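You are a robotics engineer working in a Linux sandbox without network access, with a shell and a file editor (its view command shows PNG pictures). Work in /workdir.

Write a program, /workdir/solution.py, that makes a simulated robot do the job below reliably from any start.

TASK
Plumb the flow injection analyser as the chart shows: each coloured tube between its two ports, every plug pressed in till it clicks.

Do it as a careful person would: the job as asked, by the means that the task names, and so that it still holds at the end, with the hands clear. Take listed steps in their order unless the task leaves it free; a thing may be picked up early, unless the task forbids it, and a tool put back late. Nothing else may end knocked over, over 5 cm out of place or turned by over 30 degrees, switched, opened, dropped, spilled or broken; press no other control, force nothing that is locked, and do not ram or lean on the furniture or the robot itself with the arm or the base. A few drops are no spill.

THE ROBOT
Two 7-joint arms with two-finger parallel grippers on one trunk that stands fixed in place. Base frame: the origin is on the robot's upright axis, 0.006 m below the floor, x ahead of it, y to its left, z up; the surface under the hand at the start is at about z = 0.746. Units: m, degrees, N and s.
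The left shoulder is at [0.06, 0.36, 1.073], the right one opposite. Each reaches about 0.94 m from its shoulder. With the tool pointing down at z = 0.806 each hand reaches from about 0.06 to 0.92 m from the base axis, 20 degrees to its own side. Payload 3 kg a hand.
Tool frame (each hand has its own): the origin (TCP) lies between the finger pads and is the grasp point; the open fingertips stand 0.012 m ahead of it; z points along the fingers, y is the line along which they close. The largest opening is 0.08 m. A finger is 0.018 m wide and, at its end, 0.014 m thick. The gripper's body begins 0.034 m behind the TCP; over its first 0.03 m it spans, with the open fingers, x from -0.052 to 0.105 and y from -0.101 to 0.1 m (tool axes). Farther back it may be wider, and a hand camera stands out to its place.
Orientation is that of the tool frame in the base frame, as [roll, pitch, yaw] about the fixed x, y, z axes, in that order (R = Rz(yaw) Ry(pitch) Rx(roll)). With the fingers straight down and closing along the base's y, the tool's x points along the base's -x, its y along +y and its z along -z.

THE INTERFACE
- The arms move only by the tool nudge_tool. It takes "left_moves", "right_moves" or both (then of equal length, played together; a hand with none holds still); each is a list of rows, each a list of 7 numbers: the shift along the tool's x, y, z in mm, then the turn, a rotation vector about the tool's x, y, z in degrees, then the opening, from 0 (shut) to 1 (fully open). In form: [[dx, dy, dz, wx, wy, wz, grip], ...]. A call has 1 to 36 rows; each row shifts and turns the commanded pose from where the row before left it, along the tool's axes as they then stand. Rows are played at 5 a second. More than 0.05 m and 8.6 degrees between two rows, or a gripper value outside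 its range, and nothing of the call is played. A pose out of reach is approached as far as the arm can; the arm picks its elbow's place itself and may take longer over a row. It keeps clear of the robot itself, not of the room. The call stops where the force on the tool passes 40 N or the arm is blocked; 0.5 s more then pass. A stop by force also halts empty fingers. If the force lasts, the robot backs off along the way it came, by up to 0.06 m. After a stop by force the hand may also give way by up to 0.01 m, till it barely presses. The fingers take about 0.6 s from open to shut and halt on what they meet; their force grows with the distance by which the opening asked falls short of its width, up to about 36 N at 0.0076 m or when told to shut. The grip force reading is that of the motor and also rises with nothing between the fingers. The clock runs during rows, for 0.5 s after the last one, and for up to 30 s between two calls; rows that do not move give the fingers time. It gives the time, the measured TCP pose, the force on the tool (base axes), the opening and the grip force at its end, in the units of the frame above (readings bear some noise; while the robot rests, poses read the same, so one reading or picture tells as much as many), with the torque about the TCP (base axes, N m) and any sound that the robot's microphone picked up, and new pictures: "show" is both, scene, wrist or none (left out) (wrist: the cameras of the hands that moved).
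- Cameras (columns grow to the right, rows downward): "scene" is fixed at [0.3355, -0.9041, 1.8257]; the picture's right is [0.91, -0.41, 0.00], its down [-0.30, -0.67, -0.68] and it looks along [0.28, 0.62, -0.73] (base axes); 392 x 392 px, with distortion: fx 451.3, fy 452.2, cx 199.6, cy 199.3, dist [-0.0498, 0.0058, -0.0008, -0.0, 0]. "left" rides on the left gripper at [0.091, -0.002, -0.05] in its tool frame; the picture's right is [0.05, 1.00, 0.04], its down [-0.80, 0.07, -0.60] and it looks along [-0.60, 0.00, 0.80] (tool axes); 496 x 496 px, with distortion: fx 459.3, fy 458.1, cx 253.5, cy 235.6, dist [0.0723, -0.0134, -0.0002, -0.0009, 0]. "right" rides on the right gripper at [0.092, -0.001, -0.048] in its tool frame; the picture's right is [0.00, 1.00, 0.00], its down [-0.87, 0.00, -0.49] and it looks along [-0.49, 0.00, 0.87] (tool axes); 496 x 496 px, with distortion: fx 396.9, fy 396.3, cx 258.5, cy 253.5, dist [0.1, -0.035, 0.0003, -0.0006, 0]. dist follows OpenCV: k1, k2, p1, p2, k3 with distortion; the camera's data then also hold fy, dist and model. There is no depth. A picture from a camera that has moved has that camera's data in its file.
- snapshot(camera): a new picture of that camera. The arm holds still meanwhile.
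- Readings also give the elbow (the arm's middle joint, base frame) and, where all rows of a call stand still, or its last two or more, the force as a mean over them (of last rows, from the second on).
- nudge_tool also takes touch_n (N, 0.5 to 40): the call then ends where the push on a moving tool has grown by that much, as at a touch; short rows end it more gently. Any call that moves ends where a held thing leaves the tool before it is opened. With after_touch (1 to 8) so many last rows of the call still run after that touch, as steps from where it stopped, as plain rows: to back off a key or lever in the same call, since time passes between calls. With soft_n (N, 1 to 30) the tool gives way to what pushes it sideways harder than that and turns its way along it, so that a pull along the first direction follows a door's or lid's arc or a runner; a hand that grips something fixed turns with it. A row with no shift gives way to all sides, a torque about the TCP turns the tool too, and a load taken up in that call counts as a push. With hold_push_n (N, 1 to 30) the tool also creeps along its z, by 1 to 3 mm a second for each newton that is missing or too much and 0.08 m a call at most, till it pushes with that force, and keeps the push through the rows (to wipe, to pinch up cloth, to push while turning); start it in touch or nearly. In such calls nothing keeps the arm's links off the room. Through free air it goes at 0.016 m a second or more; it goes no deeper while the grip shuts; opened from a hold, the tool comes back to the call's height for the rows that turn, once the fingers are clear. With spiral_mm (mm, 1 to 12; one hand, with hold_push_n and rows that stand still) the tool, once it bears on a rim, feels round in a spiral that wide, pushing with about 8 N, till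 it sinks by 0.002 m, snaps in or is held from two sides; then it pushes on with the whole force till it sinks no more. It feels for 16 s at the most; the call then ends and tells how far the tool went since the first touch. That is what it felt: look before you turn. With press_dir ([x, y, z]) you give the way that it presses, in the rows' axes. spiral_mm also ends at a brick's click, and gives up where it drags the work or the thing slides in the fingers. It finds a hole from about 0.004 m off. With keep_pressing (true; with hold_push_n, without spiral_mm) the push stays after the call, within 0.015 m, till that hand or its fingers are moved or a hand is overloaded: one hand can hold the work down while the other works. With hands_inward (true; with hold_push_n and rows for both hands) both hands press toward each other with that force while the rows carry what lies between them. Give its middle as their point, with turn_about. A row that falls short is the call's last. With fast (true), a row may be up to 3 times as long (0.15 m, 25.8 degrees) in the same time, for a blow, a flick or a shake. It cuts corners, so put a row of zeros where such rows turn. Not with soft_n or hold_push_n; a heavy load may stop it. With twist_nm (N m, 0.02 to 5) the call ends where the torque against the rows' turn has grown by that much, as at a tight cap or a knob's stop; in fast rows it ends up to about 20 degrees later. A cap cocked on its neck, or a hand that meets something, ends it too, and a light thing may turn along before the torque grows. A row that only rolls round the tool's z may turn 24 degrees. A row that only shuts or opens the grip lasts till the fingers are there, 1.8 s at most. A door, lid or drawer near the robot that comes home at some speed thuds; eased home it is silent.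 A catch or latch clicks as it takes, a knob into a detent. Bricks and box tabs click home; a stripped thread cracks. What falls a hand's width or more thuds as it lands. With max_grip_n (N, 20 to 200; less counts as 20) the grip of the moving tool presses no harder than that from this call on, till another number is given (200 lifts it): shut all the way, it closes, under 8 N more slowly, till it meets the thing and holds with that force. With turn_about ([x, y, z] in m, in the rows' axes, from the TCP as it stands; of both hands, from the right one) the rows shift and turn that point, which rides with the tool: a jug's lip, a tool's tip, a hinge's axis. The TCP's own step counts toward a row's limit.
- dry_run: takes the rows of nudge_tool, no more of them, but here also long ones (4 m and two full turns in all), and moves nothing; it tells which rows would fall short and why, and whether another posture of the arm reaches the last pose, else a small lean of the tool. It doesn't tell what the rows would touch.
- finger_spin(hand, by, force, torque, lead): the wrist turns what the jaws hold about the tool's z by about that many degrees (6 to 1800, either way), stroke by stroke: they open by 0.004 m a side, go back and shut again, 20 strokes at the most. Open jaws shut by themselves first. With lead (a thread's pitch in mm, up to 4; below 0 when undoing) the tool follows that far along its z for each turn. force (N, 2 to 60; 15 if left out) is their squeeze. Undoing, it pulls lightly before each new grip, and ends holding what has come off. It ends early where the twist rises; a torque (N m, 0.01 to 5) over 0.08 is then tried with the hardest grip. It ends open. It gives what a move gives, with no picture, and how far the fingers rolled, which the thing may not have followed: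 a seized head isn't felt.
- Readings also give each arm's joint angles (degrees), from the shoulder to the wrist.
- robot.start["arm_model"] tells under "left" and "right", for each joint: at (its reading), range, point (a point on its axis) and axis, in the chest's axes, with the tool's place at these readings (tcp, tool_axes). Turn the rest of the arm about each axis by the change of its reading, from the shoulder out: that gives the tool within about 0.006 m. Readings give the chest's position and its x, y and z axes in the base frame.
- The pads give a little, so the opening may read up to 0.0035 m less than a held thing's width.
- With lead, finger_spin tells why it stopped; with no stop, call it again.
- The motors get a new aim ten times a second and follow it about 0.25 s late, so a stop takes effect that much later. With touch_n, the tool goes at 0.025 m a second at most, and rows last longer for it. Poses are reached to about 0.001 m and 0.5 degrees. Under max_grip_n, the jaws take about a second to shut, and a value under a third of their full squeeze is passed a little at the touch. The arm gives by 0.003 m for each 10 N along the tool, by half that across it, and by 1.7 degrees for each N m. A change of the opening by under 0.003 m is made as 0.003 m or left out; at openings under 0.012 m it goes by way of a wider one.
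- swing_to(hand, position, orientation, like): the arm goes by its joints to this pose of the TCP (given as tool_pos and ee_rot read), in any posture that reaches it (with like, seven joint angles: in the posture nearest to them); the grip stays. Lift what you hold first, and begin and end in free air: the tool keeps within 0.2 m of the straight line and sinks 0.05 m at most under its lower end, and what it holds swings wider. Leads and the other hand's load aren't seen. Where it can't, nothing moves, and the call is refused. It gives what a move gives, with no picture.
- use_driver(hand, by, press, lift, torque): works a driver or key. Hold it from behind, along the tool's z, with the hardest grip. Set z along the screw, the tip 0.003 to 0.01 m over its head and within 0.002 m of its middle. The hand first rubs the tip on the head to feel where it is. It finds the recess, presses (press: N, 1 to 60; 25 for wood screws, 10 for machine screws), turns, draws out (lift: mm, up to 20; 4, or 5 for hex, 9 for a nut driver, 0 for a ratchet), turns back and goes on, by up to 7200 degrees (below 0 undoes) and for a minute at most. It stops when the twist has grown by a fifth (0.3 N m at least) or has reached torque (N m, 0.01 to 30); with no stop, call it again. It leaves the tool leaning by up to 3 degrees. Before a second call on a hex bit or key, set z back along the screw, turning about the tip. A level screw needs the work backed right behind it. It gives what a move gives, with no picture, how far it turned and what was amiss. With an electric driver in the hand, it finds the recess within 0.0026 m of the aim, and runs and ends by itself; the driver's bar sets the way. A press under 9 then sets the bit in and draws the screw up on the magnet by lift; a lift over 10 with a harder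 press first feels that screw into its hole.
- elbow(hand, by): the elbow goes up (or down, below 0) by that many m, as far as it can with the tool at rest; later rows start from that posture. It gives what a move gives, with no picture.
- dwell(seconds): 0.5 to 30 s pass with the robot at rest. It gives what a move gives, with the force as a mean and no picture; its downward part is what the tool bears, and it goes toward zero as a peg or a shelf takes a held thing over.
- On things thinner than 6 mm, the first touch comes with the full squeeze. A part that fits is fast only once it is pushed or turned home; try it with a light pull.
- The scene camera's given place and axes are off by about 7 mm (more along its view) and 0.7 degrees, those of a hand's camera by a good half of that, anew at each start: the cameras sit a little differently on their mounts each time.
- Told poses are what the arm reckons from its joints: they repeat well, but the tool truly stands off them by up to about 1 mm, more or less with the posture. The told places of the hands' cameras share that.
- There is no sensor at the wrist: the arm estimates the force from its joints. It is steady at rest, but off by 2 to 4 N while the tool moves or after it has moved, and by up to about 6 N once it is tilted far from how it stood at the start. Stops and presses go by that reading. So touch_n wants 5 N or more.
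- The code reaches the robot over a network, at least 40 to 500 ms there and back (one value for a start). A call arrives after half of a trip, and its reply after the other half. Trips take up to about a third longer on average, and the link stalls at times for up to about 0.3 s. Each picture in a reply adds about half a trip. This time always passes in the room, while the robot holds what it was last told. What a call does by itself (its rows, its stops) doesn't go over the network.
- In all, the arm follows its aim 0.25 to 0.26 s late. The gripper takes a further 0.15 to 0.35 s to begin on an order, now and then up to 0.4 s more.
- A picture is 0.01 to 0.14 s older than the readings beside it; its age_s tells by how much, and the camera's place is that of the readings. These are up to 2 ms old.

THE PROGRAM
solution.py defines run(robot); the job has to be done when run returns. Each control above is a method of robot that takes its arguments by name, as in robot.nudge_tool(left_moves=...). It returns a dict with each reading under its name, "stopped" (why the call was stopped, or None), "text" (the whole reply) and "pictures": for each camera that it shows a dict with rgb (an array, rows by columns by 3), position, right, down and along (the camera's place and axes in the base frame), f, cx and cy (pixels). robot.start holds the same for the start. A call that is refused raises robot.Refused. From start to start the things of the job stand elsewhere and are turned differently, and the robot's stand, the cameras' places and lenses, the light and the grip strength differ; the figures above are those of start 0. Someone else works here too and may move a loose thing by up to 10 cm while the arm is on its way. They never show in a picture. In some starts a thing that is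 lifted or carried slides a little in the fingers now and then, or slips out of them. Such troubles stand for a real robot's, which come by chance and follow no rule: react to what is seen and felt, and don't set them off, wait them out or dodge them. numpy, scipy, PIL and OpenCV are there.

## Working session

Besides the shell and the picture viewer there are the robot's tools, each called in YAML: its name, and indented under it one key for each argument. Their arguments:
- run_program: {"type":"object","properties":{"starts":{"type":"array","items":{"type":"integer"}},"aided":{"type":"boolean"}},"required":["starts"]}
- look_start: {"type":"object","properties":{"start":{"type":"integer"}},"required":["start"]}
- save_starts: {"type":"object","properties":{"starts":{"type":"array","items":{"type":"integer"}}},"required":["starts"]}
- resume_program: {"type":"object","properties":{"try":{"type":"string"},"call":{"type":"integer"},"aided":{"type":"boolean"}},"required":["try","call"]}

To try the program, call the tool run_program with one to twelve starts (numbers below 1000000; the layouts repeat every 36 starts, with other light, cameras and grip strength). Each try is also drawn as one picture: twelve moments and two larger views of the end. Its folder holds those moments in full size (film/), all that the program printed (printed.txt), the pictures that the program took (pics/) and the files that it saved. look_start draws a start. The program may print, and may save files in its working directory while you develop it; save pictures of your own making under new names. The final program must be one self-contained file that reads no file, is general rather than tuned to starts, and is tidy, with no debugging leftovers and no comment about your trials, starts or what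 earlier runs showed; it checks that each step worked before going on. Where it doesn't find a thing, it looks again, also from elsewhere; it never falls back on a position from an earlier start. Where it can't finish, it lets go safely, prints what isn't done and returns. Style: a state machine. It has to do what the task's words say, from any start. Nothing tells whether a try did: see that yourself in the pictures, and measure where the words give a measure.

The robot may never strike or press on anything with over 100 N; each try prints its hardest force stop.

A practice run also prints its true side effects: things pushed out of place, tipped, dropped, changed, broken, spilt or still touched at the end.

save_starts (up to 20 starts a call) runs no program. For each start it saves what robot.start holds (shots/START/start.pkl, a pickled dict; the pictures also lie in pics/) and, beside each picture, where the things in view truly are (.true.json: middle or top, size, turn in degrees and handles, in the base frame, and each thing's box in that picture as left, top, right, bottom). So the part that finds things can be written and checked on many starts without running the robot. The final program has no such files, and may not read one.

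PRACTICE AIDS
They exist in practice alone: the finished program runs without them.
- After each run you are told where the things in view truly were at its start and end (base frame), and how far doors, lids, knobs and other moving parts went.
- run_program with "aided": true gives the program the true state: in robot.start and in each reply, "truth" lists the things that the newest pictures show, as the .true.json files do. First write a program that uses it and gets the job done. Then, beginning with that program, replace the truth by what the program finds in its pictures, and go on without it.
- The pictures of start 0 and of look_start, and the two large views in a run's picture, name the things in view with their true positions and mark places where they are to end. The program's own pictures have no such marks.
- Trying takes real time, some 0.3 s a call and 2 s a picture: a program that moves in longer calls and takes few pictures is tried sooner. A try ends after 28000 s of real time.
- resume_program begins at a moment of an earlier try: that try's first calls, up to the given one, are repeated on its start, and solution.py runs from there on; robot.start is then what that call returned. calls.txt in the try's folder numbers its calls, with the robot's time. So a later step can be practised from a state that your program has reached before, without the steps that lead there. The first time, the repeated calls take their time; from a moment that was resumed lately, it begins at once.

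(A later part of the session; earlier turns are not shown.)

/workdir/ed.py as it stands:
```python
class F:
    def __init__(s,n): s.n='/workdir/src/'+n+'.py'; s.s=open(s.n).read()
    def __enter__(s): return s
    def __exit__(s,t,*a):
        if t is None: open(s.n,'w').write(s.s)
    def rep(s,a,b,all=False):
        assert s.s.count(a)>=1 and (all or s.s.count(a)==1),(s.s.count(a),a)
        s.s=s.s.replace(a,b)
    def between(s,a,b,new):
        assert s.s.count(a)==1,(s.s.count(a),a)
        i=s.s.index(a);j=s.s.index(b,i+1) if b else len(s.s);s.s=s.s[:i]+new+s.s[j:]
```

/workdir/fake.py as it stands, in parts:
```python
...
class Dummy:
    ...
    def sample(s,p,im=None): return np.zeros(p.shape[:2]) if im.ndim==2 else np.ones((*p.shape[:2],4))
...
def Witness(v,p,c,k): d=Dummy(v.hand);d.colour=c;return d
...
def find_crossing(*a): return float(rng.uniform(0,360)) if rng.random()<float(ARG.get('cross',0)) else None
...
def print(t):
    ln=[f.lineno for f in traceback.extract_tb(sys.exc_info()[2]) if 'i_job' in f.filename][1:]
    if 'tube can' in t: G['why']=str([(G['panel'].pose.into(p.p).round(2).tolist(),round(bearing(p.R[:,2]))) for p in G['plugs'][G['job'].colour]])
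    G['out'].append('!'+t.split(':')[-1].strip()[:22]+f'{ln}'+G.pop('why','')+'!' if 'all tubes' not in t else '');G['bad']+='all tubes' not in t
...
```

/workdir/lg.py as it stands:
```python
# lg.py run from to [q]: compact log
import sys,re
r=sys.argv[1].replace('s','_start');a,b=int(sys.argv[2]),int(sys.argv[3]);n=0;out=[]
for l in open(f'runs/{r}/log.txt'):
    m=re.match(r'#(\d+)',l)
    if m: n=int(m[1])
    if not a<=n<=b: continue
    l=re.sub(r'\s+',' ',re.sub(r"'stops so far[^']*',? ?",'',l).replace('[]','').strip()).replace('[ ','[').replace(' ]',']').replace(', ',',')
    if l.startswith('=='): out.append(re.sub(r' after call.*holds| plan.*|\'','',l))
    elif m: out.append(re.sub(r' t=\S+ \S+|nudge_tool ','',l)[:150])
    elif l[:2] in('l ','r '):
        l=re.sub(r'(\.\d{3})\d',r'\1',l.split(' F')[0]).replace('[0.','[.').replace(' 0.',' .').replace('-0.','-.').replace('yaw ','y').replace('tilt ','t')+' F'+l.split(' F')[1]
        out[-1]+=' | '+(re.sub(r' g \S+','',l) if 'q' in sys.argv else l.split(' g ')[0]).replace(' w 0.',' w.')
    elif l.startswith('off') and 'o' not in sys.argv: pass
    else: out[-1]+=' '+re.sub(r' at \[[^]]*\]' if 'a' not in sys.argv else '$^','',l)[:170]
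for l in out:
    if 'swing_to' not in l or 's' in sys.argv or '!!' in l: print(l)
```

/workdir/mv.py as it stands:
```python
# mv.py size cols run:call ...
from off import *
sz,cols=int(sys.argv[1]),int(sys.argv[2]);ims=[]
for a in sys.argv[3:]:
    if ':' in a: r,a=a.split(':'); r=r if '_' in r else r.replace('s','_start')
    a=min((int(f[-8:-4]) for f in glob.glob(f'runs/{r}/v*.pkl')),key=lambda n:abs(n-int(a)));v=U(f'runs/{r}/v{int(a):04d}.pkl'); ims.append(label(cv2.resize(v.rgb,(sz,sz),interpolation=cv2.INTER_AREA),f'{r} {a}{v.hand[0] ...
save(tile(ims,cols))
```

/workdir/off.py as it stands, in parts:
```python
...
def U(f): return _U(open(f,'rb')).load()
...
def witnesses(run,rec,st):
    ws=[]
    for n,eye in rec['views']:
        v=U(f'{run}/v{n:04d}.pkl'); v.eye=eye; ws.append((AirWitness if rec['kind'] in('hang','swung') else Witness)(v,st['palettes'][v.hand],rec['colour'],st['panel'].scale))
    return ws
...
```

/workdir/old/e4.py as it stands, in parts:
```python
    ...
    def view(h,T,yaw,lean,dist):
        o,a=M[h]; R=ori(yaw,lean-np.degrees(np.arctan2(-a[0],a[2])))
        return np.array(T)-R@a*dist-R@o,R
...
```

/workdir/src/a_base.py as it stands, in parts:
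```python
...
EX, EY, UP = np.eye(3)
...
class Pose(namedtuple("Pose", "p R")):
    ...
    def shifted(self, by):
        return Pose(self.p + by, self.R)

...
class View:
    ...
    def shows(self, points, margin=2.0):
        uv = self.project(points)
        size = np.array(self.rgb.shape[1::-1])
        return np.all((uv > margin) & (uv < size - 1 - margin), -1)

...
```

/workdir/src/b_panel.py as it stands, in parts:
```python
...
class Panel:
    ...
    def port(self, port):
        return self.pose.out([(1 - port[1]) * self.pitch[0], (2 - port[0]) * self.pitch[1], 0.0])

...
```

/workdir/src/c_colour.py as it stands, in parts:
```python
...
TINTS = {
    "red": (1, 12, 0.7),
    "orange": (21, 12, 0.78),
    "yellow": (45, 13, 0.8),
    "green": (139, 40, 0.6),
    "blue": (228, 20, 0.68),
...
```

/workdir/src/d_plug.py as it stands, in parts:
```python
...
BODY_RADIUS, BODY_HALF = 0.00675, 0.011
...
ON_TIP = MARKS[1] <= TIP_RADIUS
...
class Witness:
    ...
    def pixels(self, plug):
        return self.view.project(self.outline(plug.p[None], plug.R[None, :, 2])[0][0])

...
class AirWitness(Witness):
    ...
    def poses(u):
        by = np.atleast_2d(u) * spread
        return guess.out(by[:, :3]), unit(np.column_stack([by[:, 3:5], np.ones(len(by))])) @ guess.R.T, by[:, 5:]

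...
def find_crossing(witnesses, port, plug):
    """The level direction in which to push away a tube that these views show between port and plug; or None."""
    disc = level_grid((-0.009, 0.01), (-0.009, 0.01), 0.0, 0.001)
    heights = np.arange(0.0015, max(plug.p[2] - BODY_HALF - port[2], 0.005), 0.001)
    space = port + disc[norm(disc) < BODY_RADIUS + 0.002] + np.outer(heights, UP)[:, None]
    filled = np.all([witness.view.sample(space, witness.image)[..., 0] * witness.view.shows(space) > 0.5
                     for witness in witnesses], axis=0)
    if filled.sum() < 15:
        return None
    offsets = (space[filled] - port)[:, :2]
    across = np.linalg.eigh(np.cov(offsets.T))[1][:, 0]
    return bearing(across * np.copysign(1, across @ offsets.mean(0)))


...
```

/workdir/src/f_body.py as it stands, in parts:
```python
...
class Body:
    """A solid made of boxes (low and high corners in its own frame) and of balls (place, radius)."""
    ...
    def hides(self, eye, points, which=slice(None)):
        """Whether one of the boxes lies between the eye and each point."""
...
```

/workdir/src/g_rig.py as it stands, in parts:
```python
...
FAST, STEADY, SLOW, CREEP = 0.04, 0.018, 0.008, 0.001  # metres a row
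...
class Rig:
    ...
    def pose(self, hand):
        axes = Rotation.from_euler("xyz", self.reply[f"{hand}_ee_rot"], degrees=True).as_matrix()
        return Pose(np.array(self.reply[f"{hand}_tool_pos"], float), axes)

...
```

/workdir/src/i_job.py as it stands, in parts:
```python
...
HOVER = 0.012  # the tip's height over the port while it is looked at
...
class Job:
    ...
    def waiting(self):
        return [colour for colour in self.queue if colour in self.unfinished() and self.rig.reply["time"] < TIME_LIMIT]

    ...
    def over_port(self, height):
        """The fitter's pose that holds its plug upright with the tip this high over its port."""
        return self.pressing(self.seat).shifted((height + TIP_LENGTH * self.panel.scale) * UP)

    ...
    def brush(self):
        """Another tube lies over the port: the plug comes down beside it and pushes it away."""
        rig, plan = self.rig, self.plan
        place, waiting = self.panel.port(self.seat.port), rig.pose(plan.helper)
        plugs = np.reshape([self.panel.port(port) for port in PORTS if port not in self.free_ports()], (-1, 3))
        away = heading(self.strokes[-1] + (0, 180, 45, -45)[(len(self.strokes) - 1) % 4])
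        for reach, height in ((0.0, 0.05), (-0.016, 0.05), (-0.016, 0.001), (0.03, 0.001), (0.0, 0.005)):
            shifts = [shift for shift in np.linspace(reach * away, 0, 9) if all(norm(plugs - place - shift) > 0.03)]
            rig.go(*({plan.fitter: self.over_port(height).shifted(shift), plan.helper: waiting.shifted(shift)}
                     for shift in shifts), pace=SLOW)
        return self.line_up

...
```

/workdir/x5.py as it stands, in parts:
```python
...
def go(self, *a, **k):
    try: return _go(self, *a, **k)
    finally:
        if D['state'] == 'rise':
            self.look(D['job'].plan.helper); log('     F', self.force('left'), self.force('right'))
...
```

resume_program:
  try: "020_start19"
  call: 686
  aided: true

```text
start 19: the program ran to its end; ended at 1096 s after 19 calls; force stops 0; side effects: fi purple a is still touched; fi purple tube is still touched; picture: runs/022_start19/film.png
truly, at the start (base frame, m): blue tube middle [0.678, -0.342, 0.742]; blue luer plug middle [0.729, -0.292, 0.746], turned -65.0 degrees; blue luer plug middle [0.75, -0.335, 0.746], turned -65.0 degrees; yellow tube middle [0.456, -0.283, 0.742]; yellow luer plug middle [0.5, -0.226, 0.746], turned -58.0 degrees; yellow luer plug middle [0.526, -0.267, 0.746], turned -57.0 degrees; red tube middle [0.755, 0.179, 0.742]; red luer plug middle [0.803, 0.188, 0.746], turned -69.0 degrees; red luer plug middle [0.82, 0.143, 0.746], turned -69.0 degrees; green tube middle [0.529, 0.238, 0.742]; green luer plug middle [0.59, 0.277, 0.746], turned -78.0 degrees; green luer plug middle [0.6, 0.23, 0.746], turned -78.0 degrees; orange tube middle [0.554, -0.266, 0.742]; orange luer plug middle [0.61, -0.217, 0.746], turned -95.0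 degrees; orange luer plug middle [0.606, -0.265, 0.746], turned -95.0 degrees; purple tube middle [0.624, 0.352, 0.742]
truly, at the end (base frame, m): blue tube middle [0.673, 0.099, 0.839]; blue luer plug middle [0.644, 0.144, 0.792], turned 46.0 degrees; blue luer plug middle [0.64, 0.077, 0.792], turned -109.0 degrees; yellow tube middle [0.63, 0.11, 0.819]; yellow luer plug middle [0.592, 0.08, 0.792], turned 161.0 degrees; red tube middle [0.568, 0.092, 0.825]; red luer plug middle [0.549, 0.15, 0.793], turned -72.0 degrees; red luer plug middle [0.588, 0.014, 0.793], turned 38.0 degrees; green tube middle [0.612, 0.068, 0.828]; green luer plug middle [0.636, 0.01, 0.793], turned 165.0 degrees; green luer plug middle [0.545, 0.083, 0.792], turned 41.0 degrees; orange tube middle [0.581, -0.022, 0.834]; orange luer plug middle [0.632, -0.057, 0.793], turned -15.0 degrees; orange luer plug middle [0.54, 0.016, 0.793], turned 141.0 degrees; purple tube middle [0.649, -0.094, 0.886]; purple luer plug middle [0.628, -0.022, 0.907], turned -124.0 degrees
```

```bash
cd /workdir; cut -c1-175 runs/022_start19/log.txt | sed 's/\["stopped in row \([0-9]*\).*/STOP \1/; s/ q\[.*//'; python lg.py 020s0 533 545 | cut -c1-200;  python mv.py 496 2 020s0:535 536 542 543
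```

```text
== purple rise after call 686 t=1059.3 holds {'left': ('front', [4.9, 0.0, 14.2], 12)} plan (np.float64(2.0), 'right', [((4, 0), 90, 0), ((3, 1), -58, 0)])
#687 t=1061.5 [6s] nudge_tool 10 {'touch_n': 8} STOP 4
     r [ 0.6268 -0.1251  0.8522] yaw 90 tilt 1.1 F[-4.8, -0.1, -3.1] w 0.0395 g 0.1
#688 look left
     F [ 1.1 -1.7  2.8] [-4.8 -0.1 -3.1]
#689 t=1064.0 [12s] nudge_tool 8  
     r [ 0.629  -0.1239  0.828 ] yaw 90 tilt 1.5 F[-0.9, 0.7, 2.9] w 0.0395 g 0.1
#690 t=1065.2 [15s] nudge_tool 1  
     r [ 0.629  -0.1239  0.8281] yaw 90 tilt 1.5 F[-0.9, 0.6, 2.9] w 0.0135 g 0.0
#691 t=1069.9 [24s] nudge_tool 9 {'touch_n': 6} 
     l [ 0.6528 -0.012   0.9038] yaw -54 tilt 48.0 F[-1.7, -0.5, 3.1] w 0.0122 g 29.6
#692 look left
     F [-1.7 -0.5  3.1] [-1.6 -0.1  1.7]
#693 t=1072.3 [28s] nudge_tool 5 {'touch_n': 6} 
     r [ 0.6266 -0.1596  0.8266] yaw 90 tilt 1.2 F[-2.8, 1.2, 1.6] w 0.0135 g 0.1
#694 look left
     F [-1.7 -0.6  3. ] [-2.8  1.2  1.6]
#695 t=1077.7 [33s] nudge_tool 10 {'touch_n': 9} 
     r [ 0.6273 -0.1606  0.9378] yaw 90 tilt 1.2 F[-1.9, 1.1, 0.1] w 0.0135 g 0.0
#696 look left
     F [-1.6 -0.6  3.3] [-1.9  1.1  0.1]
== purple hand_over after call 696 t=1077.7 holds {'left': ('front', [4.9, 0.0, 14.2], 12)} plan (np.float64(2.0), 'right', [((4, 0), 90, 0), ((3, 1), -58, 0)])
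#697 t=1084.0 [46s] nudge_tool 27  
     l [ 0.6293 -0.009   0.9039] yaw -94 tilt 47.8 F[-2.1, 1.1, 1.8] w 0.0122 g 28.4
     r [ 0.6279 -0.1422  0.9819] yaw -90 tilt 58.1 F[-2.3, -0.6, 1.5] w 0.0294 g 0.0
#698 look right
     fit0 locate v[698] 0.95 [0.96] d=[ 1.2 -0.  -2.7] lean=[-2.1  0.2] at [ 0.628  -0.0252  0.9099] tilt 56.1 TRUE err [ 0.  -1.   1.1] tilt 57
#699 t=1086.8 [49s] nudge_tool 8  
     r [ 0.6287 -0.0722  1.0376] yaw -90 tilt 56.4 F[-0.8, -2.6, 3.0] w 0.0294 g 0.0
#700 t=1090.0 [52s] nudge_tool 13  
     r [ 0.6283 -0.0545  0.9297] yaw -90 tilt 56.0 F[-0.9, -0.6, 3.5] w 0.0294 g 0.1
#701 look right
     fit1 locate v[701, 698] 0.90 [0.88 0.94] d=[-1.   0.4  2.3] lean=[0.4 0.2] at [ 0.6284 -0.024   0.9078] tilt 56.3 TRUE err [ 0.4  0.3 -1. ] tilt 57
#702 t=1091.9 [56s] nudge_tool 4  
     r [ 0.6284 -0.0321  0.9124] yaw -90 tilt 56.1 F[-0.7, -1.4, 2.7] w 0.0294 g 0.1
     off (array([-0.1,  0.2, -1. ]), array([-0.4,  0.1, -1.1]))
#703 t=1093.3 [60s] nudge_tool 1  
     r [ 0.6286 -0.0323  0.9125] yaw -90 tilt 56.1 F[-0.4, -1.3, 2.1] w 0.0125 g 29.1
#704 t=1094.4 [62s] nudge_tool 1  
     l [ 0.6296 -0.0091  0.9039] yaw -94 tilt 47.8 F[-2.2, 1.4, 2.0] w 0.0302 g 0.0
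#705 t=1096.2 [66s] nudge_tool 6  
     l [0.6396 0.0363 0.9085] yaw -94 tilt 47.9 F[-2.3, 0.4, 1.5] w 0.0302 g 0.0
== purple bring_second after call 705 t=1096.2 holds {'right': ('rear', [0.0, 0.0, -9.3], -90)} plan (np.float64(2.0), 'right', [((4, 0), 90, 0), ((3, 1), -58, 0)])
END 66.32598662376404
#533 look right
#534 6 | l [.657 -.008 .951] y-74 t48.0 F[-0.2,2.8,-0.7] w.0125 | r [.694 -.117 .871] y75 t.2 F[-0.1,-0.5,1.3] w.0126
#535 5 | l [.657 -.008 .912] y-74 t48.0 F[-2.1,2.2,0.6] w.0125 | r [.694 -.116 .832] y75 t.3 F[0.2,1.2,0.4] w.0126
== orange line_up {right: (rear,[0.0,0.0,-9.5],-90),left: (front,[4.9,0.0,14.4],12)}
#536 look right
#537 look left TRACK moved [0.9 1.6 0.] -0.13 TRACK moved [-1. -2.1 0.] 0.16 anchor True [0.09 0.05 0.] anchor True [-0.66 -1.7 0.] fit56 locate v[536,537] 0.68 [0.85 0.55] d=[0.2 -0.1 -0.1] lean=[1.5
== orange brush {right: (rear,[0.0,-0.0,-9.5],-89),left: (front,[4.9,0.0,14.4],12)}
#538 5 | l [.657 -.008 .912] y-74 t47.9 F[-2.1,2.4,0.5] w.0125 | r [.695 -.117 .870] y75 t1.7 F[0.9,1.1,0.0] w.0126
#539 3 | l [.642 -.013 .913] y-74 t47.8 F[-0.7,4.6,-0.3] w.0125 | r [.679 -.123 .871] y75 t1.7 F[0.7,-1.0,-0.3] w.0126
#540 7 | l [.643 -.015 .913] y-73 t47.9 F[0.0,3.7,-0.4] w.0125 | r [.680 -.123 .820] y75 t1.5 F[0.7,0.3,0.6] w.0126
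#541 6 | l [.684 .003 .912] y-74 t48.0 F[-0.6,2.1,-1.0] w.0125 | r [.722 -.105 .821] y75 t1.4 F[1.2,-0.3,1.4] w.0126
#542 4 | l [.657 -.008 .913] y-74 t47.9 F[-1.0,2.9,-1.4] w.0125 | r [.694 -.118 .825] y75 t1.4 F[1.0,-0.7,0.2] w.0126
== orange line_up {right: (rear,[0.0,-0.0,-9.5],-89),left: (front,[4.9,0.0,14.4],12)}
#543 look right
#544 look left TRACK moved [0.7 2. 0.] -0.11 TRACK moved [-0.7 -2.1 0.] 0.12 anchor True [-0.01 0.12 0.] anchor True [-0.47 -1.69 0.] fit57 locate v[543,544] 0.67 [0.81 0.62] d=[-1. 0.4 0.2] lean=[6. 
== orange brush {right: (rear,[2.0,-0.4,-9.5],-83),left: (front,[4.9,0.0,14.4],12)}
#545 6 | l [.657 -.008 .913] y-74 t47.9 F[-0.9,3.0,-0.9] w.0125 | r [.694 -.118 .871] y75 t7.5 F[1.3,1.3,-0.3] w.0126
```

View /workdir/v/a.png

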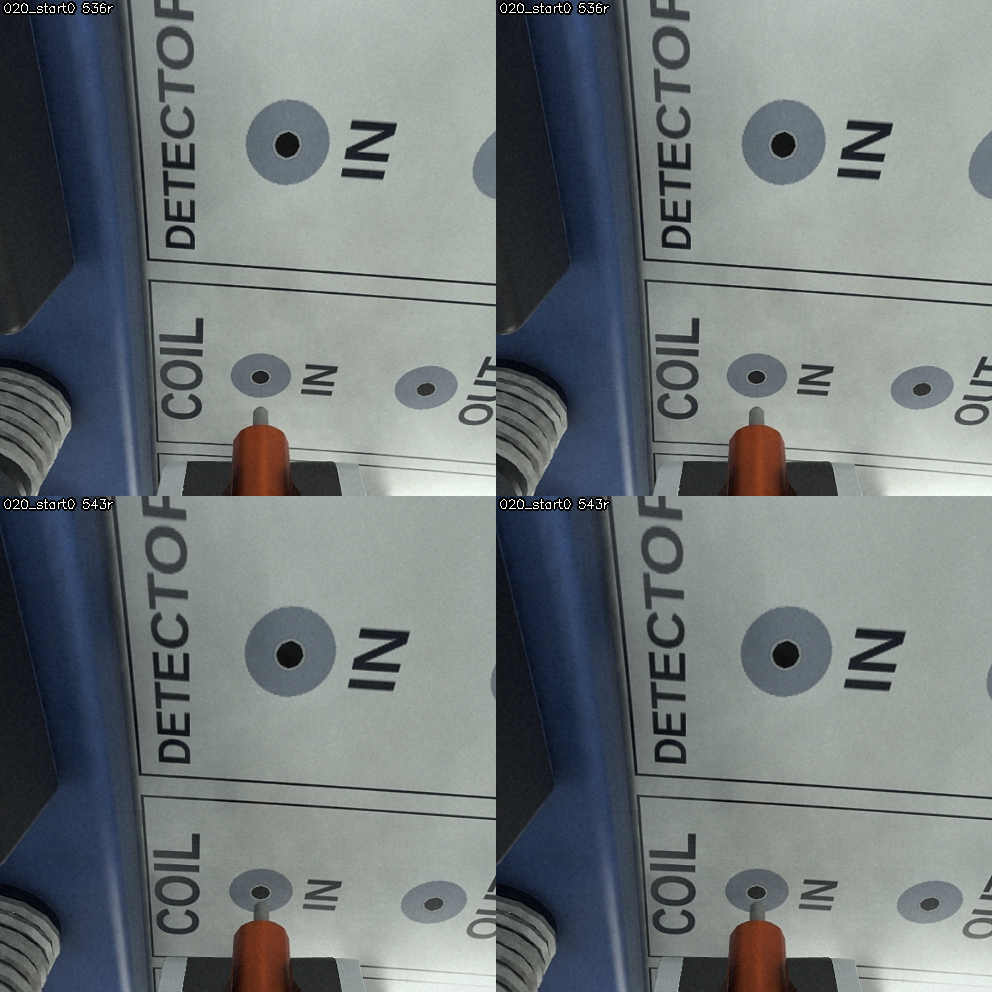

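```bash
cd /workdir && cat > t_cr2.py <<'EOF'
from off import *
for r in sorted(glob.glob('runs/'+sys.argv[1]),key=lambda s:int(s.split('start')[1])):
    fits=U(r+'/fits.pkl'); ss=sorted(int(f[-8:-4]) for f in glob.glob(r+'/s[0-9]*.pkl'))
    for rec in fits:
        if rec['state']!='line_up': continue
        n=rec['views'][0][0]; d,_=U(f"{r}/s{min(s for s in ss if s>n):04d}.pkl"); P=d['panel']
        ws=witnesses(r,rec,d)
        for c in TINTS:
            if len(d['progress'].get(c,()))==2:
                a=find_crossing([Witness(w.view,d['palettes'][w.view.hand],c,P.scale) for w in ws],P.port(d['seat'].port),rec['fit'].plug)
                if a is not None: print(r[5:],n,rec['colour'],c,round(a))
EOF
python t_cr2.py '020*' > /tmp/a1 & python t_cr2.py '015*' > /tmp/a2; wait; cat /tmp/a1 /tmp/a2
cat > /tmp/e.py <<'EOF'
from ed import F
with F('d_plug') as f:
    f.between('    filled = np.all([witness.view.sample(space', '    if filled.sum() < 15', '''    held = Body(plug, [np.outer([-1, 1], [BODY_RADIUS, BODY_RADIUS, BODY_HALF])])
    filled = np.ones(space.shape[:2], bool)
    for witness in witnesses:
        filled &= (witness.view.sample(space, witness.image)[..., 0] > 0.5) & witness.view.shows(space)
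        filled &= ~held.hides(witness.view.eye.p, space.reshape(-1, 3)).reshape(filled.shape)
''')
with F('i_job') as f:
    f.rep('''            rig.go(*({plan.fitter: self.over_port(height).shifted(shift), plan.helper: waiting.shifted(shift)}
                     for shift in shifts), pace=SLOW)
''','''            poses = {plan.fitter: self.over_port(height), plan.helper: waiting.shifted(max(height - HOVER, 0) * UP)}
            rig.go(*({hand: pose.shifted(shift) for hand, pose in poses.items()} for shift in shifts), pace=SLOW)
''')
EOF
PYTHONPATH=. python /tmp/e.py; echo after; python t_cr2.py '020*' > /tmp/a1 & python t_cr2.py '015*' > /tmp/a2; wait; cat /tmp/a1 /tmp/a2
```

```text
020_start0 536 orange red 24
020_start0 543 orange red 62
020_start0 550 orange red 61
020_start0 557 orange red 64
020_start0 564 orange red 66
020_start0 571 orange red 69
020_start0 578 orange red 59
020_start0 840 black purple -95
020_start1 481 green red 41
020_start2 708 purple orange -82
020_start3 814 black purple -89
020_start18 463 green red 43
020_start18 719 purple orange -115
020_start18 741 purple orange -80
015_start9 492 green red 4
015_start11 486 green yellow 50
015_start11 510 green yellow 47
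015_start11 527 green yellow -136
015_start11 549 green yellow -137
015_start13 798 black purple 77
015_start13 821 black purple 75
015_start13 836 black purple 75
015_start13 858 black purple 77
015_start13 887 black purple 76
015_start16 940 black purple 172
015_start16 977 black purple 177
015_start16 1044 black purple 179
015_start16 1107 black purple 175
015_start16 1238 black purple 175
015_start16 1299 black purple 164
015_start16 1368 black purple 164
after
020_start1 481 green red 46
020_start2 708 purple orange -166
020_start3 814 black purple -89
020_start18 463 green red 44
020_start18 719 purple orange -164
015_start9 492 green red 4
015_start11 486 green yellow 41
015_start11 510 green yellow -140
015_start11 549 green yellow -140
015_start13 798 black purple 77
015_start13 821 black purple 75
015_start13 836 black purple 75
015_start13 858 black purple 77
015_start13 887 black purple 76
015_start16 940 black purple 172
015_start16 977 black purple 179
015_start16 1044 black purple 178
015_start16 1107 black purple 176
015_start16 1238 black purple 175
015_start16 1299 black purple 164
015_start16 1368 black purple 164
```

```bash
cd /workdir && grep -n "draw_back\|brush" runs/020_start*/log.txt | cut -c1-90
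```

```text
runs/020_start0/log.txt:1422:== orange brush after call 537 t=815.4 holds {'right': ('rear
runs/020_start0/log.txt:1451:== orange brush after call 544 t=824.2 holds {'right': ('rear
runs/020_start0/log.txt:1480:== orange brush after call 551 t=833.4 holds {'right': ('rear
runs/020_start0/log.txt:1509:== orange brush after call 558 t=842.2 holds {'right': ('rear
runs/020_start0/log.txt:1538:== orange brush after call 565 t=850.9 holds {'right': ('rear
runs/020_start0/log.txt:1567:== orange brush after call 572 t=859.5 holds {'right': ('rear
runs/020_start0/log.txt:1635:== orange draw_back after call 591 t=879.1 holds {'right': ('
runs/020_start0/log.txt:2314:== black brush after call 841 t=1252.3 holds {'right': ('rear
runs/020_start1/log.txt:1260:== green brush after call 482 t=813.1 holds {'right': ('rear'
runs/020_start17/log.txt:317:== blue draw_back after call 123 t=195.1 holds {'left': ('rea
runs/020_start18/log.txt:1222:== green brush after call 464 t=834.5 holds {'right': ('rear
runs/020_start18/log.txt:1907:== purple brush after call 720 t=1285.3 holds {'right': ('re
runs/020_start18/log.txt:1970:== purple draw_back after call 738 t=1309.9 holds {'right': 
runs/020_start18/log.txt:1982:== purple brush after call 742 t=1313.8 holds {'right': ('re
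runs/020_start19/log.txt:1228:== green draw_back after call 465 t=724.3 holds {'right': ('
runs/020_start2/log.txt:1884:== purple brush after call 709 t=1148.5 holds {'right': ('rea
runs/020_start2/log.txt:1951:== purple draw_back after call 728 t=1170.7 holds {'right': (
runs/020_start20/log.txt:1952:== purple draw_back after call 731 t=1087.2 holds {'right': 
runs/020_start21/log.txt:1180:== green draw_back after call 437 t=669.3 holds {'right': ('
runs/020_start22/log.txt:1192:== green draw_back after call 448 t=826.4 holds {'right': ('
runs/020_start22/log.txt:1245:== green draw_back after call 464 t=846.0 holds {'right': ('
runs/020_start22/log.txt:1409:== green draw_back after call 518 t=952.5 holds {'right': ('
runs/020_start3/log.txt:1270:== green draw_back after call 476 t=707.1 holds {'right': ('r
runs/020_start3/log.txt:1276:== green brush after call 478 t=710.0 holds {'right': ('rear'
runs/020_start3/log.txt:2176:== black brush after call 815 t=1216.2 holds {'right': ('rear
```

```bash
cd /workdir && cat > /tmp/e.py <<'EOF'
from ed import F
with F('d_plug') as f:
    f.between('    held = Body(plug, [np.outer', '    if filled.sum() < 15', '''    filled = np.ones(space.shape[:2], bool)
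    for witness in witnesses:
        held = cv2.convexHull(np.int32(witness.pixels(plug)[~ON_TIP].round()))
        beside = cv2.fillConvexPoly(witness.image[..., 0].copy(), held, 0)
        filled &= (witness.view.sample(space, beside) > 0.5) & witness.view.shows(space)
''')
EOF
PYTHONPATH=. python /tmp/e.py; echo after; python t_cr2.py '020*' > /tmp/a1 & python t_cr2.py '015*' > /tmp/a2; wait; cat /tmp/a1 /tmp/a2 | head -14;  python lg.py 020s22 432 480 | cut -c1-330
```

```text
after
020_start1 481 green red 41
020_start2 708 purple orange -82
020_start3 814 black purple -89
020_start18 463 green red 43
020_start18 719 purple orange -148
015_start9 492 green red 4
015_start11 486 green yellow 50
015_start11 510 green yellow 44
015_start11 527 green yellow -136
015_start11 549 green yellow -138
015_start13 798 black purple 77
015_start13 821 black purple 75
015_start13 836 black purple 75
015_start13 858 black purple 77
#432 8 | l [.664 .151 1.013] y-77 t60.7 F[0.4,-0.4,1.4] w.0122 | r [.701 .044 .937] y75 t.2 F[-2.0,1.2,-1.8] w.0124
#433 look right
#434 6 | l [.664 .150 .931] y-77 t60.7 F[-4.8,1.2,3.2] w.0122 | r [.701 .042 .855] y75 t.4 F[-2.6,1.1,-2.9] w.0124
#435 5 | l [.664 .150 .893] y-77 t60.9 F[-3.0,-2.8,3.3] w.0122 | r [.701 .043 .816] y75 t.3 F[-1.7,0.5,-2.8] w.0124
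== green line_up {right: (rear,[-0.0,-0.0,-10.3],-90),left: (front,[4.9,0.0,14.3],12)}
#436 look right
#437 look left TRACK moved [2. -6.3 0.] 0.81 TRACK moved [-1.5 6.4 0.] 0.0 anchor True [-0. -0. 0.] anchor False [0. 0. 0.] fit45 locate v[436,437] 0.69 [0.69 0.72] d=[1.7 0.2 -1.9] lean=[-0.7 -0.1] tilt 0.4 TRUE err [-0.1 -2.3 0.1] tilt 0
#438 3 to port [0.02 -0.27 -6.71] | r [.701 .044 .81] y75 t.7 F[-0.5,0.9,-2.8] w.0124
#439 1 to port [0.02 -0.27 -5.91] | r [.701 .044 .809] y75 t.7 F[-0.5,1.0,-2.9] w.0124
#440 1 to port [0.02 -0.17 -5.01] | r [.701 .044 .808] y75 t.7 F[-1.2,0.1,-3.0] w.0124
#441 1 to port [-0.28 0.63 -3.81] | r [.702 .043 .807] y75 t.7 F[-1.4,0.9,-2.6] w.0124
#442 1 to port [0.02 -0.27 -3.11] | r [.701 .044 .806] y75 t.7 F[-1.5,0.9,-2.0] w.0124
#443 1 to port [-0.08 -0.37 -2.91] | r [.701 .044 .806] y75 t.7 F[-1.6,0.8,-0.8] w.0124
== green press {right: (rear,[-1.8,-0.2,-8.4],-91),left: (front,[4.9,0.0,14.3],12)} mouth [0.7019 0.0443 0.8033]
#444 1 to port [-0.18 -0.37 -2.91] | r [.702 .044 .806] y75 t.7 F[-2.2,0.3,1.7] w.0124
#445 2 to port [-0.15 -0.35 -2.9] | r [.701 .044 .806] y75 t.6 F[-0.9,0.8,4.8] w.0124
#446 2 to port [-0.12 -0.33 -2.9] | r [.701 .044 .806] y75 t.5 F[-0.7,2.0,8.3] w.0124
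#447 2 to port [-0.12 -0.33 -2.9] | r [.701 .044 .806] y75 t.5 F[-2.1,1.5,11.7] w.0124
#448 3 to port [0.88 0.07 -2.51] | r [.701 .044 .805] y75 t.8 F[-2.9,-0.5,0.4] w.0124
== green draw_back {right: (rear,[-1.8,-0.2,-8.4],-91),left: (front,[4.9,0.0,14.3],12)}
#449 8 | r [.701 .044 .829] y75 t.7 F[-2.5,1.2,-3.0] w.0124
#450 2 | r [.702 .044 .815] y75 t.5 F[-2.6,-0.2,-3.1] w.0124
== green line_up {right: (rear,[-1.8,-0.2,-8.4],-91),left: (front,[4.9,0.0,14.3],12)}
#451 look right
#452 look left TRACK moved [1.3 -6.5 0.] -0.11 TRACK moved [-1.6 6.3 0.] 0.0 anchor True [0. 0. 0.] anchor False [0. 0. 0.] fit46 locate v[451,452] 0.67 [0.67 0.7] d=[0.6 0.1 0.8] lean=[-0.5 -0.1] tilt 0.8 TRUE err [-0.9 -2.5 0.6] tilt 0
#453 2 to port [-0.34 0.84 -5.84] | r [.702 .044 .809] y75 t1.2 F[-1.8,1.2,-2.8] w.0124
#454 1 to port [0.16 0.14 -4.44] | r [.701 .044 .808] y75 t1.2 F[-1.7,0.4,-2.9] w.0124
#455 1 to port [-0.04 -0.16 -3.54] | r [.702 .045 .807] y75 t1.2 F[-1.5,0.6,-2.4] w.0124
#456 1 to port [-0.14 -0.16 -2.44] | r [.702 .045 .806] y75 t1.2 F[-1.8,1.8,-3.3] w.0124
#457 1 to port [-0.14 -0.06 -1.94] | r [.702 .045 .806] y75 t1.2 F[-2.2,1.4,-2.9] w.0124
#458 1 to port [-0.14 -0.06 -1.94] | r [.702 .045 .806] y75 t1.2 F[-2.5,1.2,-1.2] w.0124
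== green press {right: (rear,[-2.5,-0.3,-9.1],-91),left: (front,[4.9,0.0,14.3],12)} mouth [0.702 0.0449 0.8041]
#459 1 to port [-0.14 -0.06 -1.94] | r [.702 .045 .806] y75 t1.2 F[-3.0,0.8,0.6] w.0124
#460 2 to port [-0.16 -0.13 -1.93] | r [.702 .045 .806] y75 t1.0 F[-2.9,0.8,3.3] w.0124
#461 2 to port [-0.14 -0.08 -1.93] | r [.702 .045 .806] y75 t1.1 F[-4.8,-0.4,8.2] w.0124
#462 2 to port [-0.12 -0.06 -1.93] | r [.701 .044 .806] y75 t.9 F[-4.4,-0.6,12.4] w.0124
#463 2 to port [-0.13 -0.09 -1.92] | r [.701 .044 .806] y75 t.9 F[-3.2,-0.2,15.1] w.0124
#464 4 to port [-0.14 -0.06 -1.94] | r [.702 .045 .806] y75 t1.2 F[-2.4,0.9,-0.5] w.0124
== green draw_back {right: (rear,[-2.5,-0.3,-9.1],-91),left: (front,[4.9,0.0,14.3],12)}
#465 8 | r [.701 .045 .829] y75 t1.2 F[-0.7,0.5,-2.8] w.0124
#466 2 | r [.701 .044 .816] y75 t1.6 F[-1.2,1.3,-1.3] w.0124
== green line_up {right: (rear,[-2.5,-0.3,-9.1],-91),left: (front,[4.9,0.0,14.3],12)}
#467 look right
#468 look left TRACK moved [2. -6.2 0.] 0.22 TRACK moved [-1.8 6. 0.] 0.0 anchor True [-0.01 -0.01 0.] anchor False [0. 0. 0.] fit47 locate v[467,468] 0.65 [0.66 0.69] d=[-0.3 -0.1 0.2] lean=[0.4 0.2] tilt 0.8 TRUE err [-1. -2.2 0.2] tilt 1
#469 2 to port [0.13 0.56 -6.05] | r [.701 .043 .810] y75 t.9 F[-1.5,1.3,-2.9] w.0124
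#470 1 to port [-0.47 -0.14 -5.05] | r [.702 .044 .809] y75 t.9 F[-2.1,0.8,-2.2] w.0124
#471 1 to port [-0.37 -0.04 -3.85] | r [.702 .044 .808] y75 t.9 F[-1.9,0.6,-2.5] w.0124
#472 1 to port [-0.47 -0.14 -2.95] | r [.702 .044 .807] y75 t.9 F[-1.6,0.6,-2.5] w.0124
#473 1 to port [0.53 0.26 -1.95] | r [.701 .044 .806] y75 t.9 F[-1.5,0.8,-2.7] w.0124
#474 1 to port [0.53 -0.34 -1.75] | r [.701 .044 .806] y75 t.9 F[-1.9,0.7,-0.2] w.0124
== green press {right: (rear,[-2.1,-0.3,-9.3],-91),left: (front,[4.9,0.0,14.3],12)} mouth [0.7018 0.0442 0.8042]
#475 5 {'touch_n': 6} ["stopped in row 5 (right hand): the force on the tool changed by as much as was asked; the commanded pose now lies on the row's to port [0.23 0.06 -1.35] | r [.701 .044 .805] y75 t.9 F[-1.0,1.1,-1.8] w.0124
#476 3 {'hold_push_n': 9,'spiral_mm': 2,'press_dir': [-0.01570731731182068,0.005235317883555824,0.9998629264201787]} ['the right tool went since the f to port [-0.06 0.61 2.55] | r [.701 .043 .801] y76 t.8 F[-3.0,4.1,4.4] w.0124
#477 1 to port [-0.08 0.56 2.56] | r [.701 .043 .801] y75 t.5 F[-2.9,4.2,5.6] w.0124
#478 2 to port [-0.13 0.57 2.66] | r [.701 .043 .801] y75 t.6 F[-4.4,2.0,9.6] w.0124
#479 2 to port [-0.2 0.59 2.77] | r [.701 .043 .801] y75 t.5 F[-3.9,3.6,13.1] w.0124
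#480 2 to port [-0.16 0.65 3.07] | r [.701 .043 .801] y75 t.5 F[-3.2,3.7,15.4] w.0124
```

```bash
cd /workdir && for r in runs/020_start*; do echo $r $(grep -c "anchor True" $r/log.txt) $(grep -c "anchor False" $r/log.txt); done; grep -h -B3 -A1 "anchor False" runs/020_start*/log.txt | grep -v "^--\|look" | sed 's/ at \[.*tilt \([0-9.]*\) TRUE/ TRUE/' | tr -s ' ' | tr '\n' ' ' | sed 's/tilt [0-9.]* /\n/g' | cut -c1-260; python mv.py 496 2 020s22:436 437
```

```text
runs/020_start0 43 1
runs/020_start1 28 2
runs/020_start15 26 2
runs/020_start17 30 0
runs/020_start18 35 1
runs/020_start19 28 4
runs/020_start2 31 1
runs/020_start20 28 2
runs/020_start21 27 3
runs/020_start22 29 5
runs/020_start23 26 2
runs/020_start3 28 4
 anchor True [0.57 0.2 0. ]  anchor False [0. 0. 0.]  fit46 locate v[454, 455] 0.68 [0.73 0.68] d=[-0.4 0.8 -0.1] lean=[-1.4 -2.1] TRUE err [0.4 0.7 0.6] 
 anchor True [-0.9 -0.76 0. ]  anchor False [0. 0. 0.]  fit50 locate v[481, 482] 0.69 [0.7 0.72] d=[-2. -1.2 0.6] lean=[2.4 0.4] TRUE err [-0.7 -1.9 -0.1] 
== purple line_up after call 745 t=1248.1 holds {'right': ('rear', [0.0, 0.0, -9.6], -90)} plan (np.float64(1.9), 'right', [((4, 0), 90, 0), ((3, 1), -55, 0)])  anchor False [0. 0. 0.]  anchor True [-0.58 -0.2 0. ]  anchor True [0.28 0.71 0. ]  anchor False [0
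 anchor True [0.98 0.81 0. ]  anchor False [0. 0. 0.]  fit81 locate v[852, 853] 0.55 [0.77 0.31] d=[0.2 0.9 0.2] lean=[5.1 0.9] at [ 0.577 -0.149 0.8067] 
  anchor True [-0.2 -0.64 0. ]  anchor False [0. 0. 0.]  fit75 locate v[741, 742] 0.55 [0.7 0.4] d=[-1.7 -0.9 0.7] lean=[-1.7 -0.1] at [ 0.6925 -0.0945 0.8086] 
  anchor True [ 0.17 -0.12 0. ]  anchor False [0. 0. 0.]  fit33 locate v[351, 352] 0.74 [0.75 0.74] d=[0.9 0.3 0.3] lean=[3.7 0.4] TRUE err [ 0.3 0.3 -0.8] 
 anchor True [-0.14 1.11 0. ]  anchor False [0. 0. 0.]  fit44 locate v[452, 453] 0.58 [0.66 0.61] d=[1.4 1.4 0.4] lean=[-5.5 -1.4] TRUE err [-0.3 1.2 0.1] 
 anchor True [0.31 0.93 0. ]  anchor False [0. 0. 0.]  fit45 locate v[468, 469] 0.61 [0.67 0.58] d=[ 0.2 -0.3 -1. ] lean=[6.3 0.7] TRUE err [-0.6 1.5 0.9] 
 anchor True [-0.22 0.45 0. ]  anchor False [0. 0. 0.]  fit87 locate v[921, 922] 0.63 [0.94 0.36] d=[-0.2 0.3 -0.5] lean=[0.9 0.3] TRUE err [-0. 0.6 0.3] 
 TRACK moved [0.1 1.8 0. ] 0.0  anchor False [0. 0. 0.]  anchor True [-0. -0.04 0. ]  anchor True [ 0.34 -0.38 0. ]  anchor False [0. 0. 0.]  fit48 locate v[468, 469] 0.72 [0.75 0.68] d=[-0.2 0.3 -0.1] lean=[2.9 0.2] TRUE err [0.2 0.1 1.1] 
 anchor True [-0.4 -0.12 0. ]  anchor False [0. 0. 0.]  fit74 locate v[718, 719] 0.47 [0.55 0.44] d=[-2.3 -0.7 0.6] lean=[-1.5 -2.3] TRUE err [ 0.3 -1.4 0.5] 
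 anchor True [ 0.84 -0.64 0. ]  anchor False [0. 0. 0.]  fit43 locate v[425, 426] 0.67 [0.69 0.7 ] d=[ 0.2 0.1 -0.8] lean=[ 0.7 -1. ] TRUE err [0. 0.9 0.9] 
 anchor True [ 1.24 -0.73 0. ]  anchor False [0. 0. 0.]  fit44 locate v[440, 441] 0.71 [0.77 0.66] d=[-0.4 0.3 0.5] lean=[2.1 0.1] TRUE err [ 0. -0.3 0.5] 
 TRACK moved [ 1.6 -2.8 0. ] 0.0  TRACK moved [-2.4 4.1 0. ] 0.0  anchor True [0. 0. 0.]  anchor False [0. 0. 0.]  fit57 locate v[558, 559] 0.71 [0.79 0.67] d=[ 0.5 0. -0.4] lean=[ 1.4 -0.8] TRUE err [-0.1 0.3 0.5] 
 TRACK moved [ 2. -6.3 0. ] 0.81  TRACK moved [-1.5 6.4 0. ] 0.0  anchor True [-0. -0. 0.]  anchor False [0. 0. 0.]  fit45 locate v[436, 437] 0.69 [0.69 0.72] d=[ 1.7 0.2 -1.9] lean=[-0.7 -0.1] TRUE err [-0.1 -2.3 0.1] 
 TRACK moved [ 1.3 -6.5 0. ] -0.11  TRACK moved [-1.6 6.3 0. ] 0.0  anchor True [0. 0. 0.]  anchor False [0. 0. 0.]  fit46 locate v[451, 452] 0.67 [0.67 0.7 ] d=[0.6 0.1 0.8] lean=[-0.5 -0.1] TRUE err [-0.9 -2.5 0.6] 
 TRACK moved [ 2. -6.2 0. ] 0.22  TRACK moved [-1.8 6. 0. ] 0.0  anchor True [-0.01 -0.01 0. ]  anchor False [0. 0. 0.]  fit47 locate v[467, 468] 0.65 [0.66 0.69] d=[-0.3 -0.1 0.2] lean=[0.4 0.2] TRUE err [-1. -2.2 0.2] 
 TRACK moved [ 0.8 -2.7 0. ] 0.12  anchor False [0. 0. 0.]  anchor True [-0.49 -0.8 0. ]  TRACK moved [ 0.5 -3.6 0. ] 0.0  TRACK moved [0.5 4. 0. ] 0.0  anchor True [-0.01 -0. 0. ]  anchor False [0. 0. 0.]  fit61 locate v[605, 606] 0.63 [0.72 0.57] d=[ 0.8 -0.
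 anchor True [ 0.19 -0.05 0. ]  anchor False [0. 0. 0.]  fit65 locate v[681, 682] 0.65 [0.8 0.54] d=[ 0.3 -0. -0.5] lean=[-1.6 -0.8] TRUE err [-0.9 -0.1 1.1] 
== purple line_up after call 843 t=1301.4 holds {'right': ('rear', [0.0, 0.0, -9.5], -90)} plan (np.float64(5.0), 'right', [((4, 0), 90, 0), ((3, 1), -55, 0)])  anchor False [0. 0. 0.]  anchor True [1.2 0.56 0. ]  anchor True [-0.28 -0.36 0. ]  anchor False [0
== green line_up after call 483 t=718.0 holds {'right': ('rear', [-0.1, 0.3, -10.1], -94)} plan (np.float64(1.5), 'right', [((2, 0), 60, 0), ((1, 2), -29, 0)])  anchor False [0. 0. 0.]  anchor False [0. 0. 0.]  fit48 locate v[484, 485] 0.65 [0.69 0.64] d=[-0.2
 anchor True [ 0.1 -0.71 0. ]  anchor False [0. 0. 0.]  fit76 locate v[746, 747] 0.54 [0.56 0.61] d=[-0.6 -0.1 0.1] lean=[ 1.1 -0. ] TRUE err [-0.1 0.3 0.9] 
```

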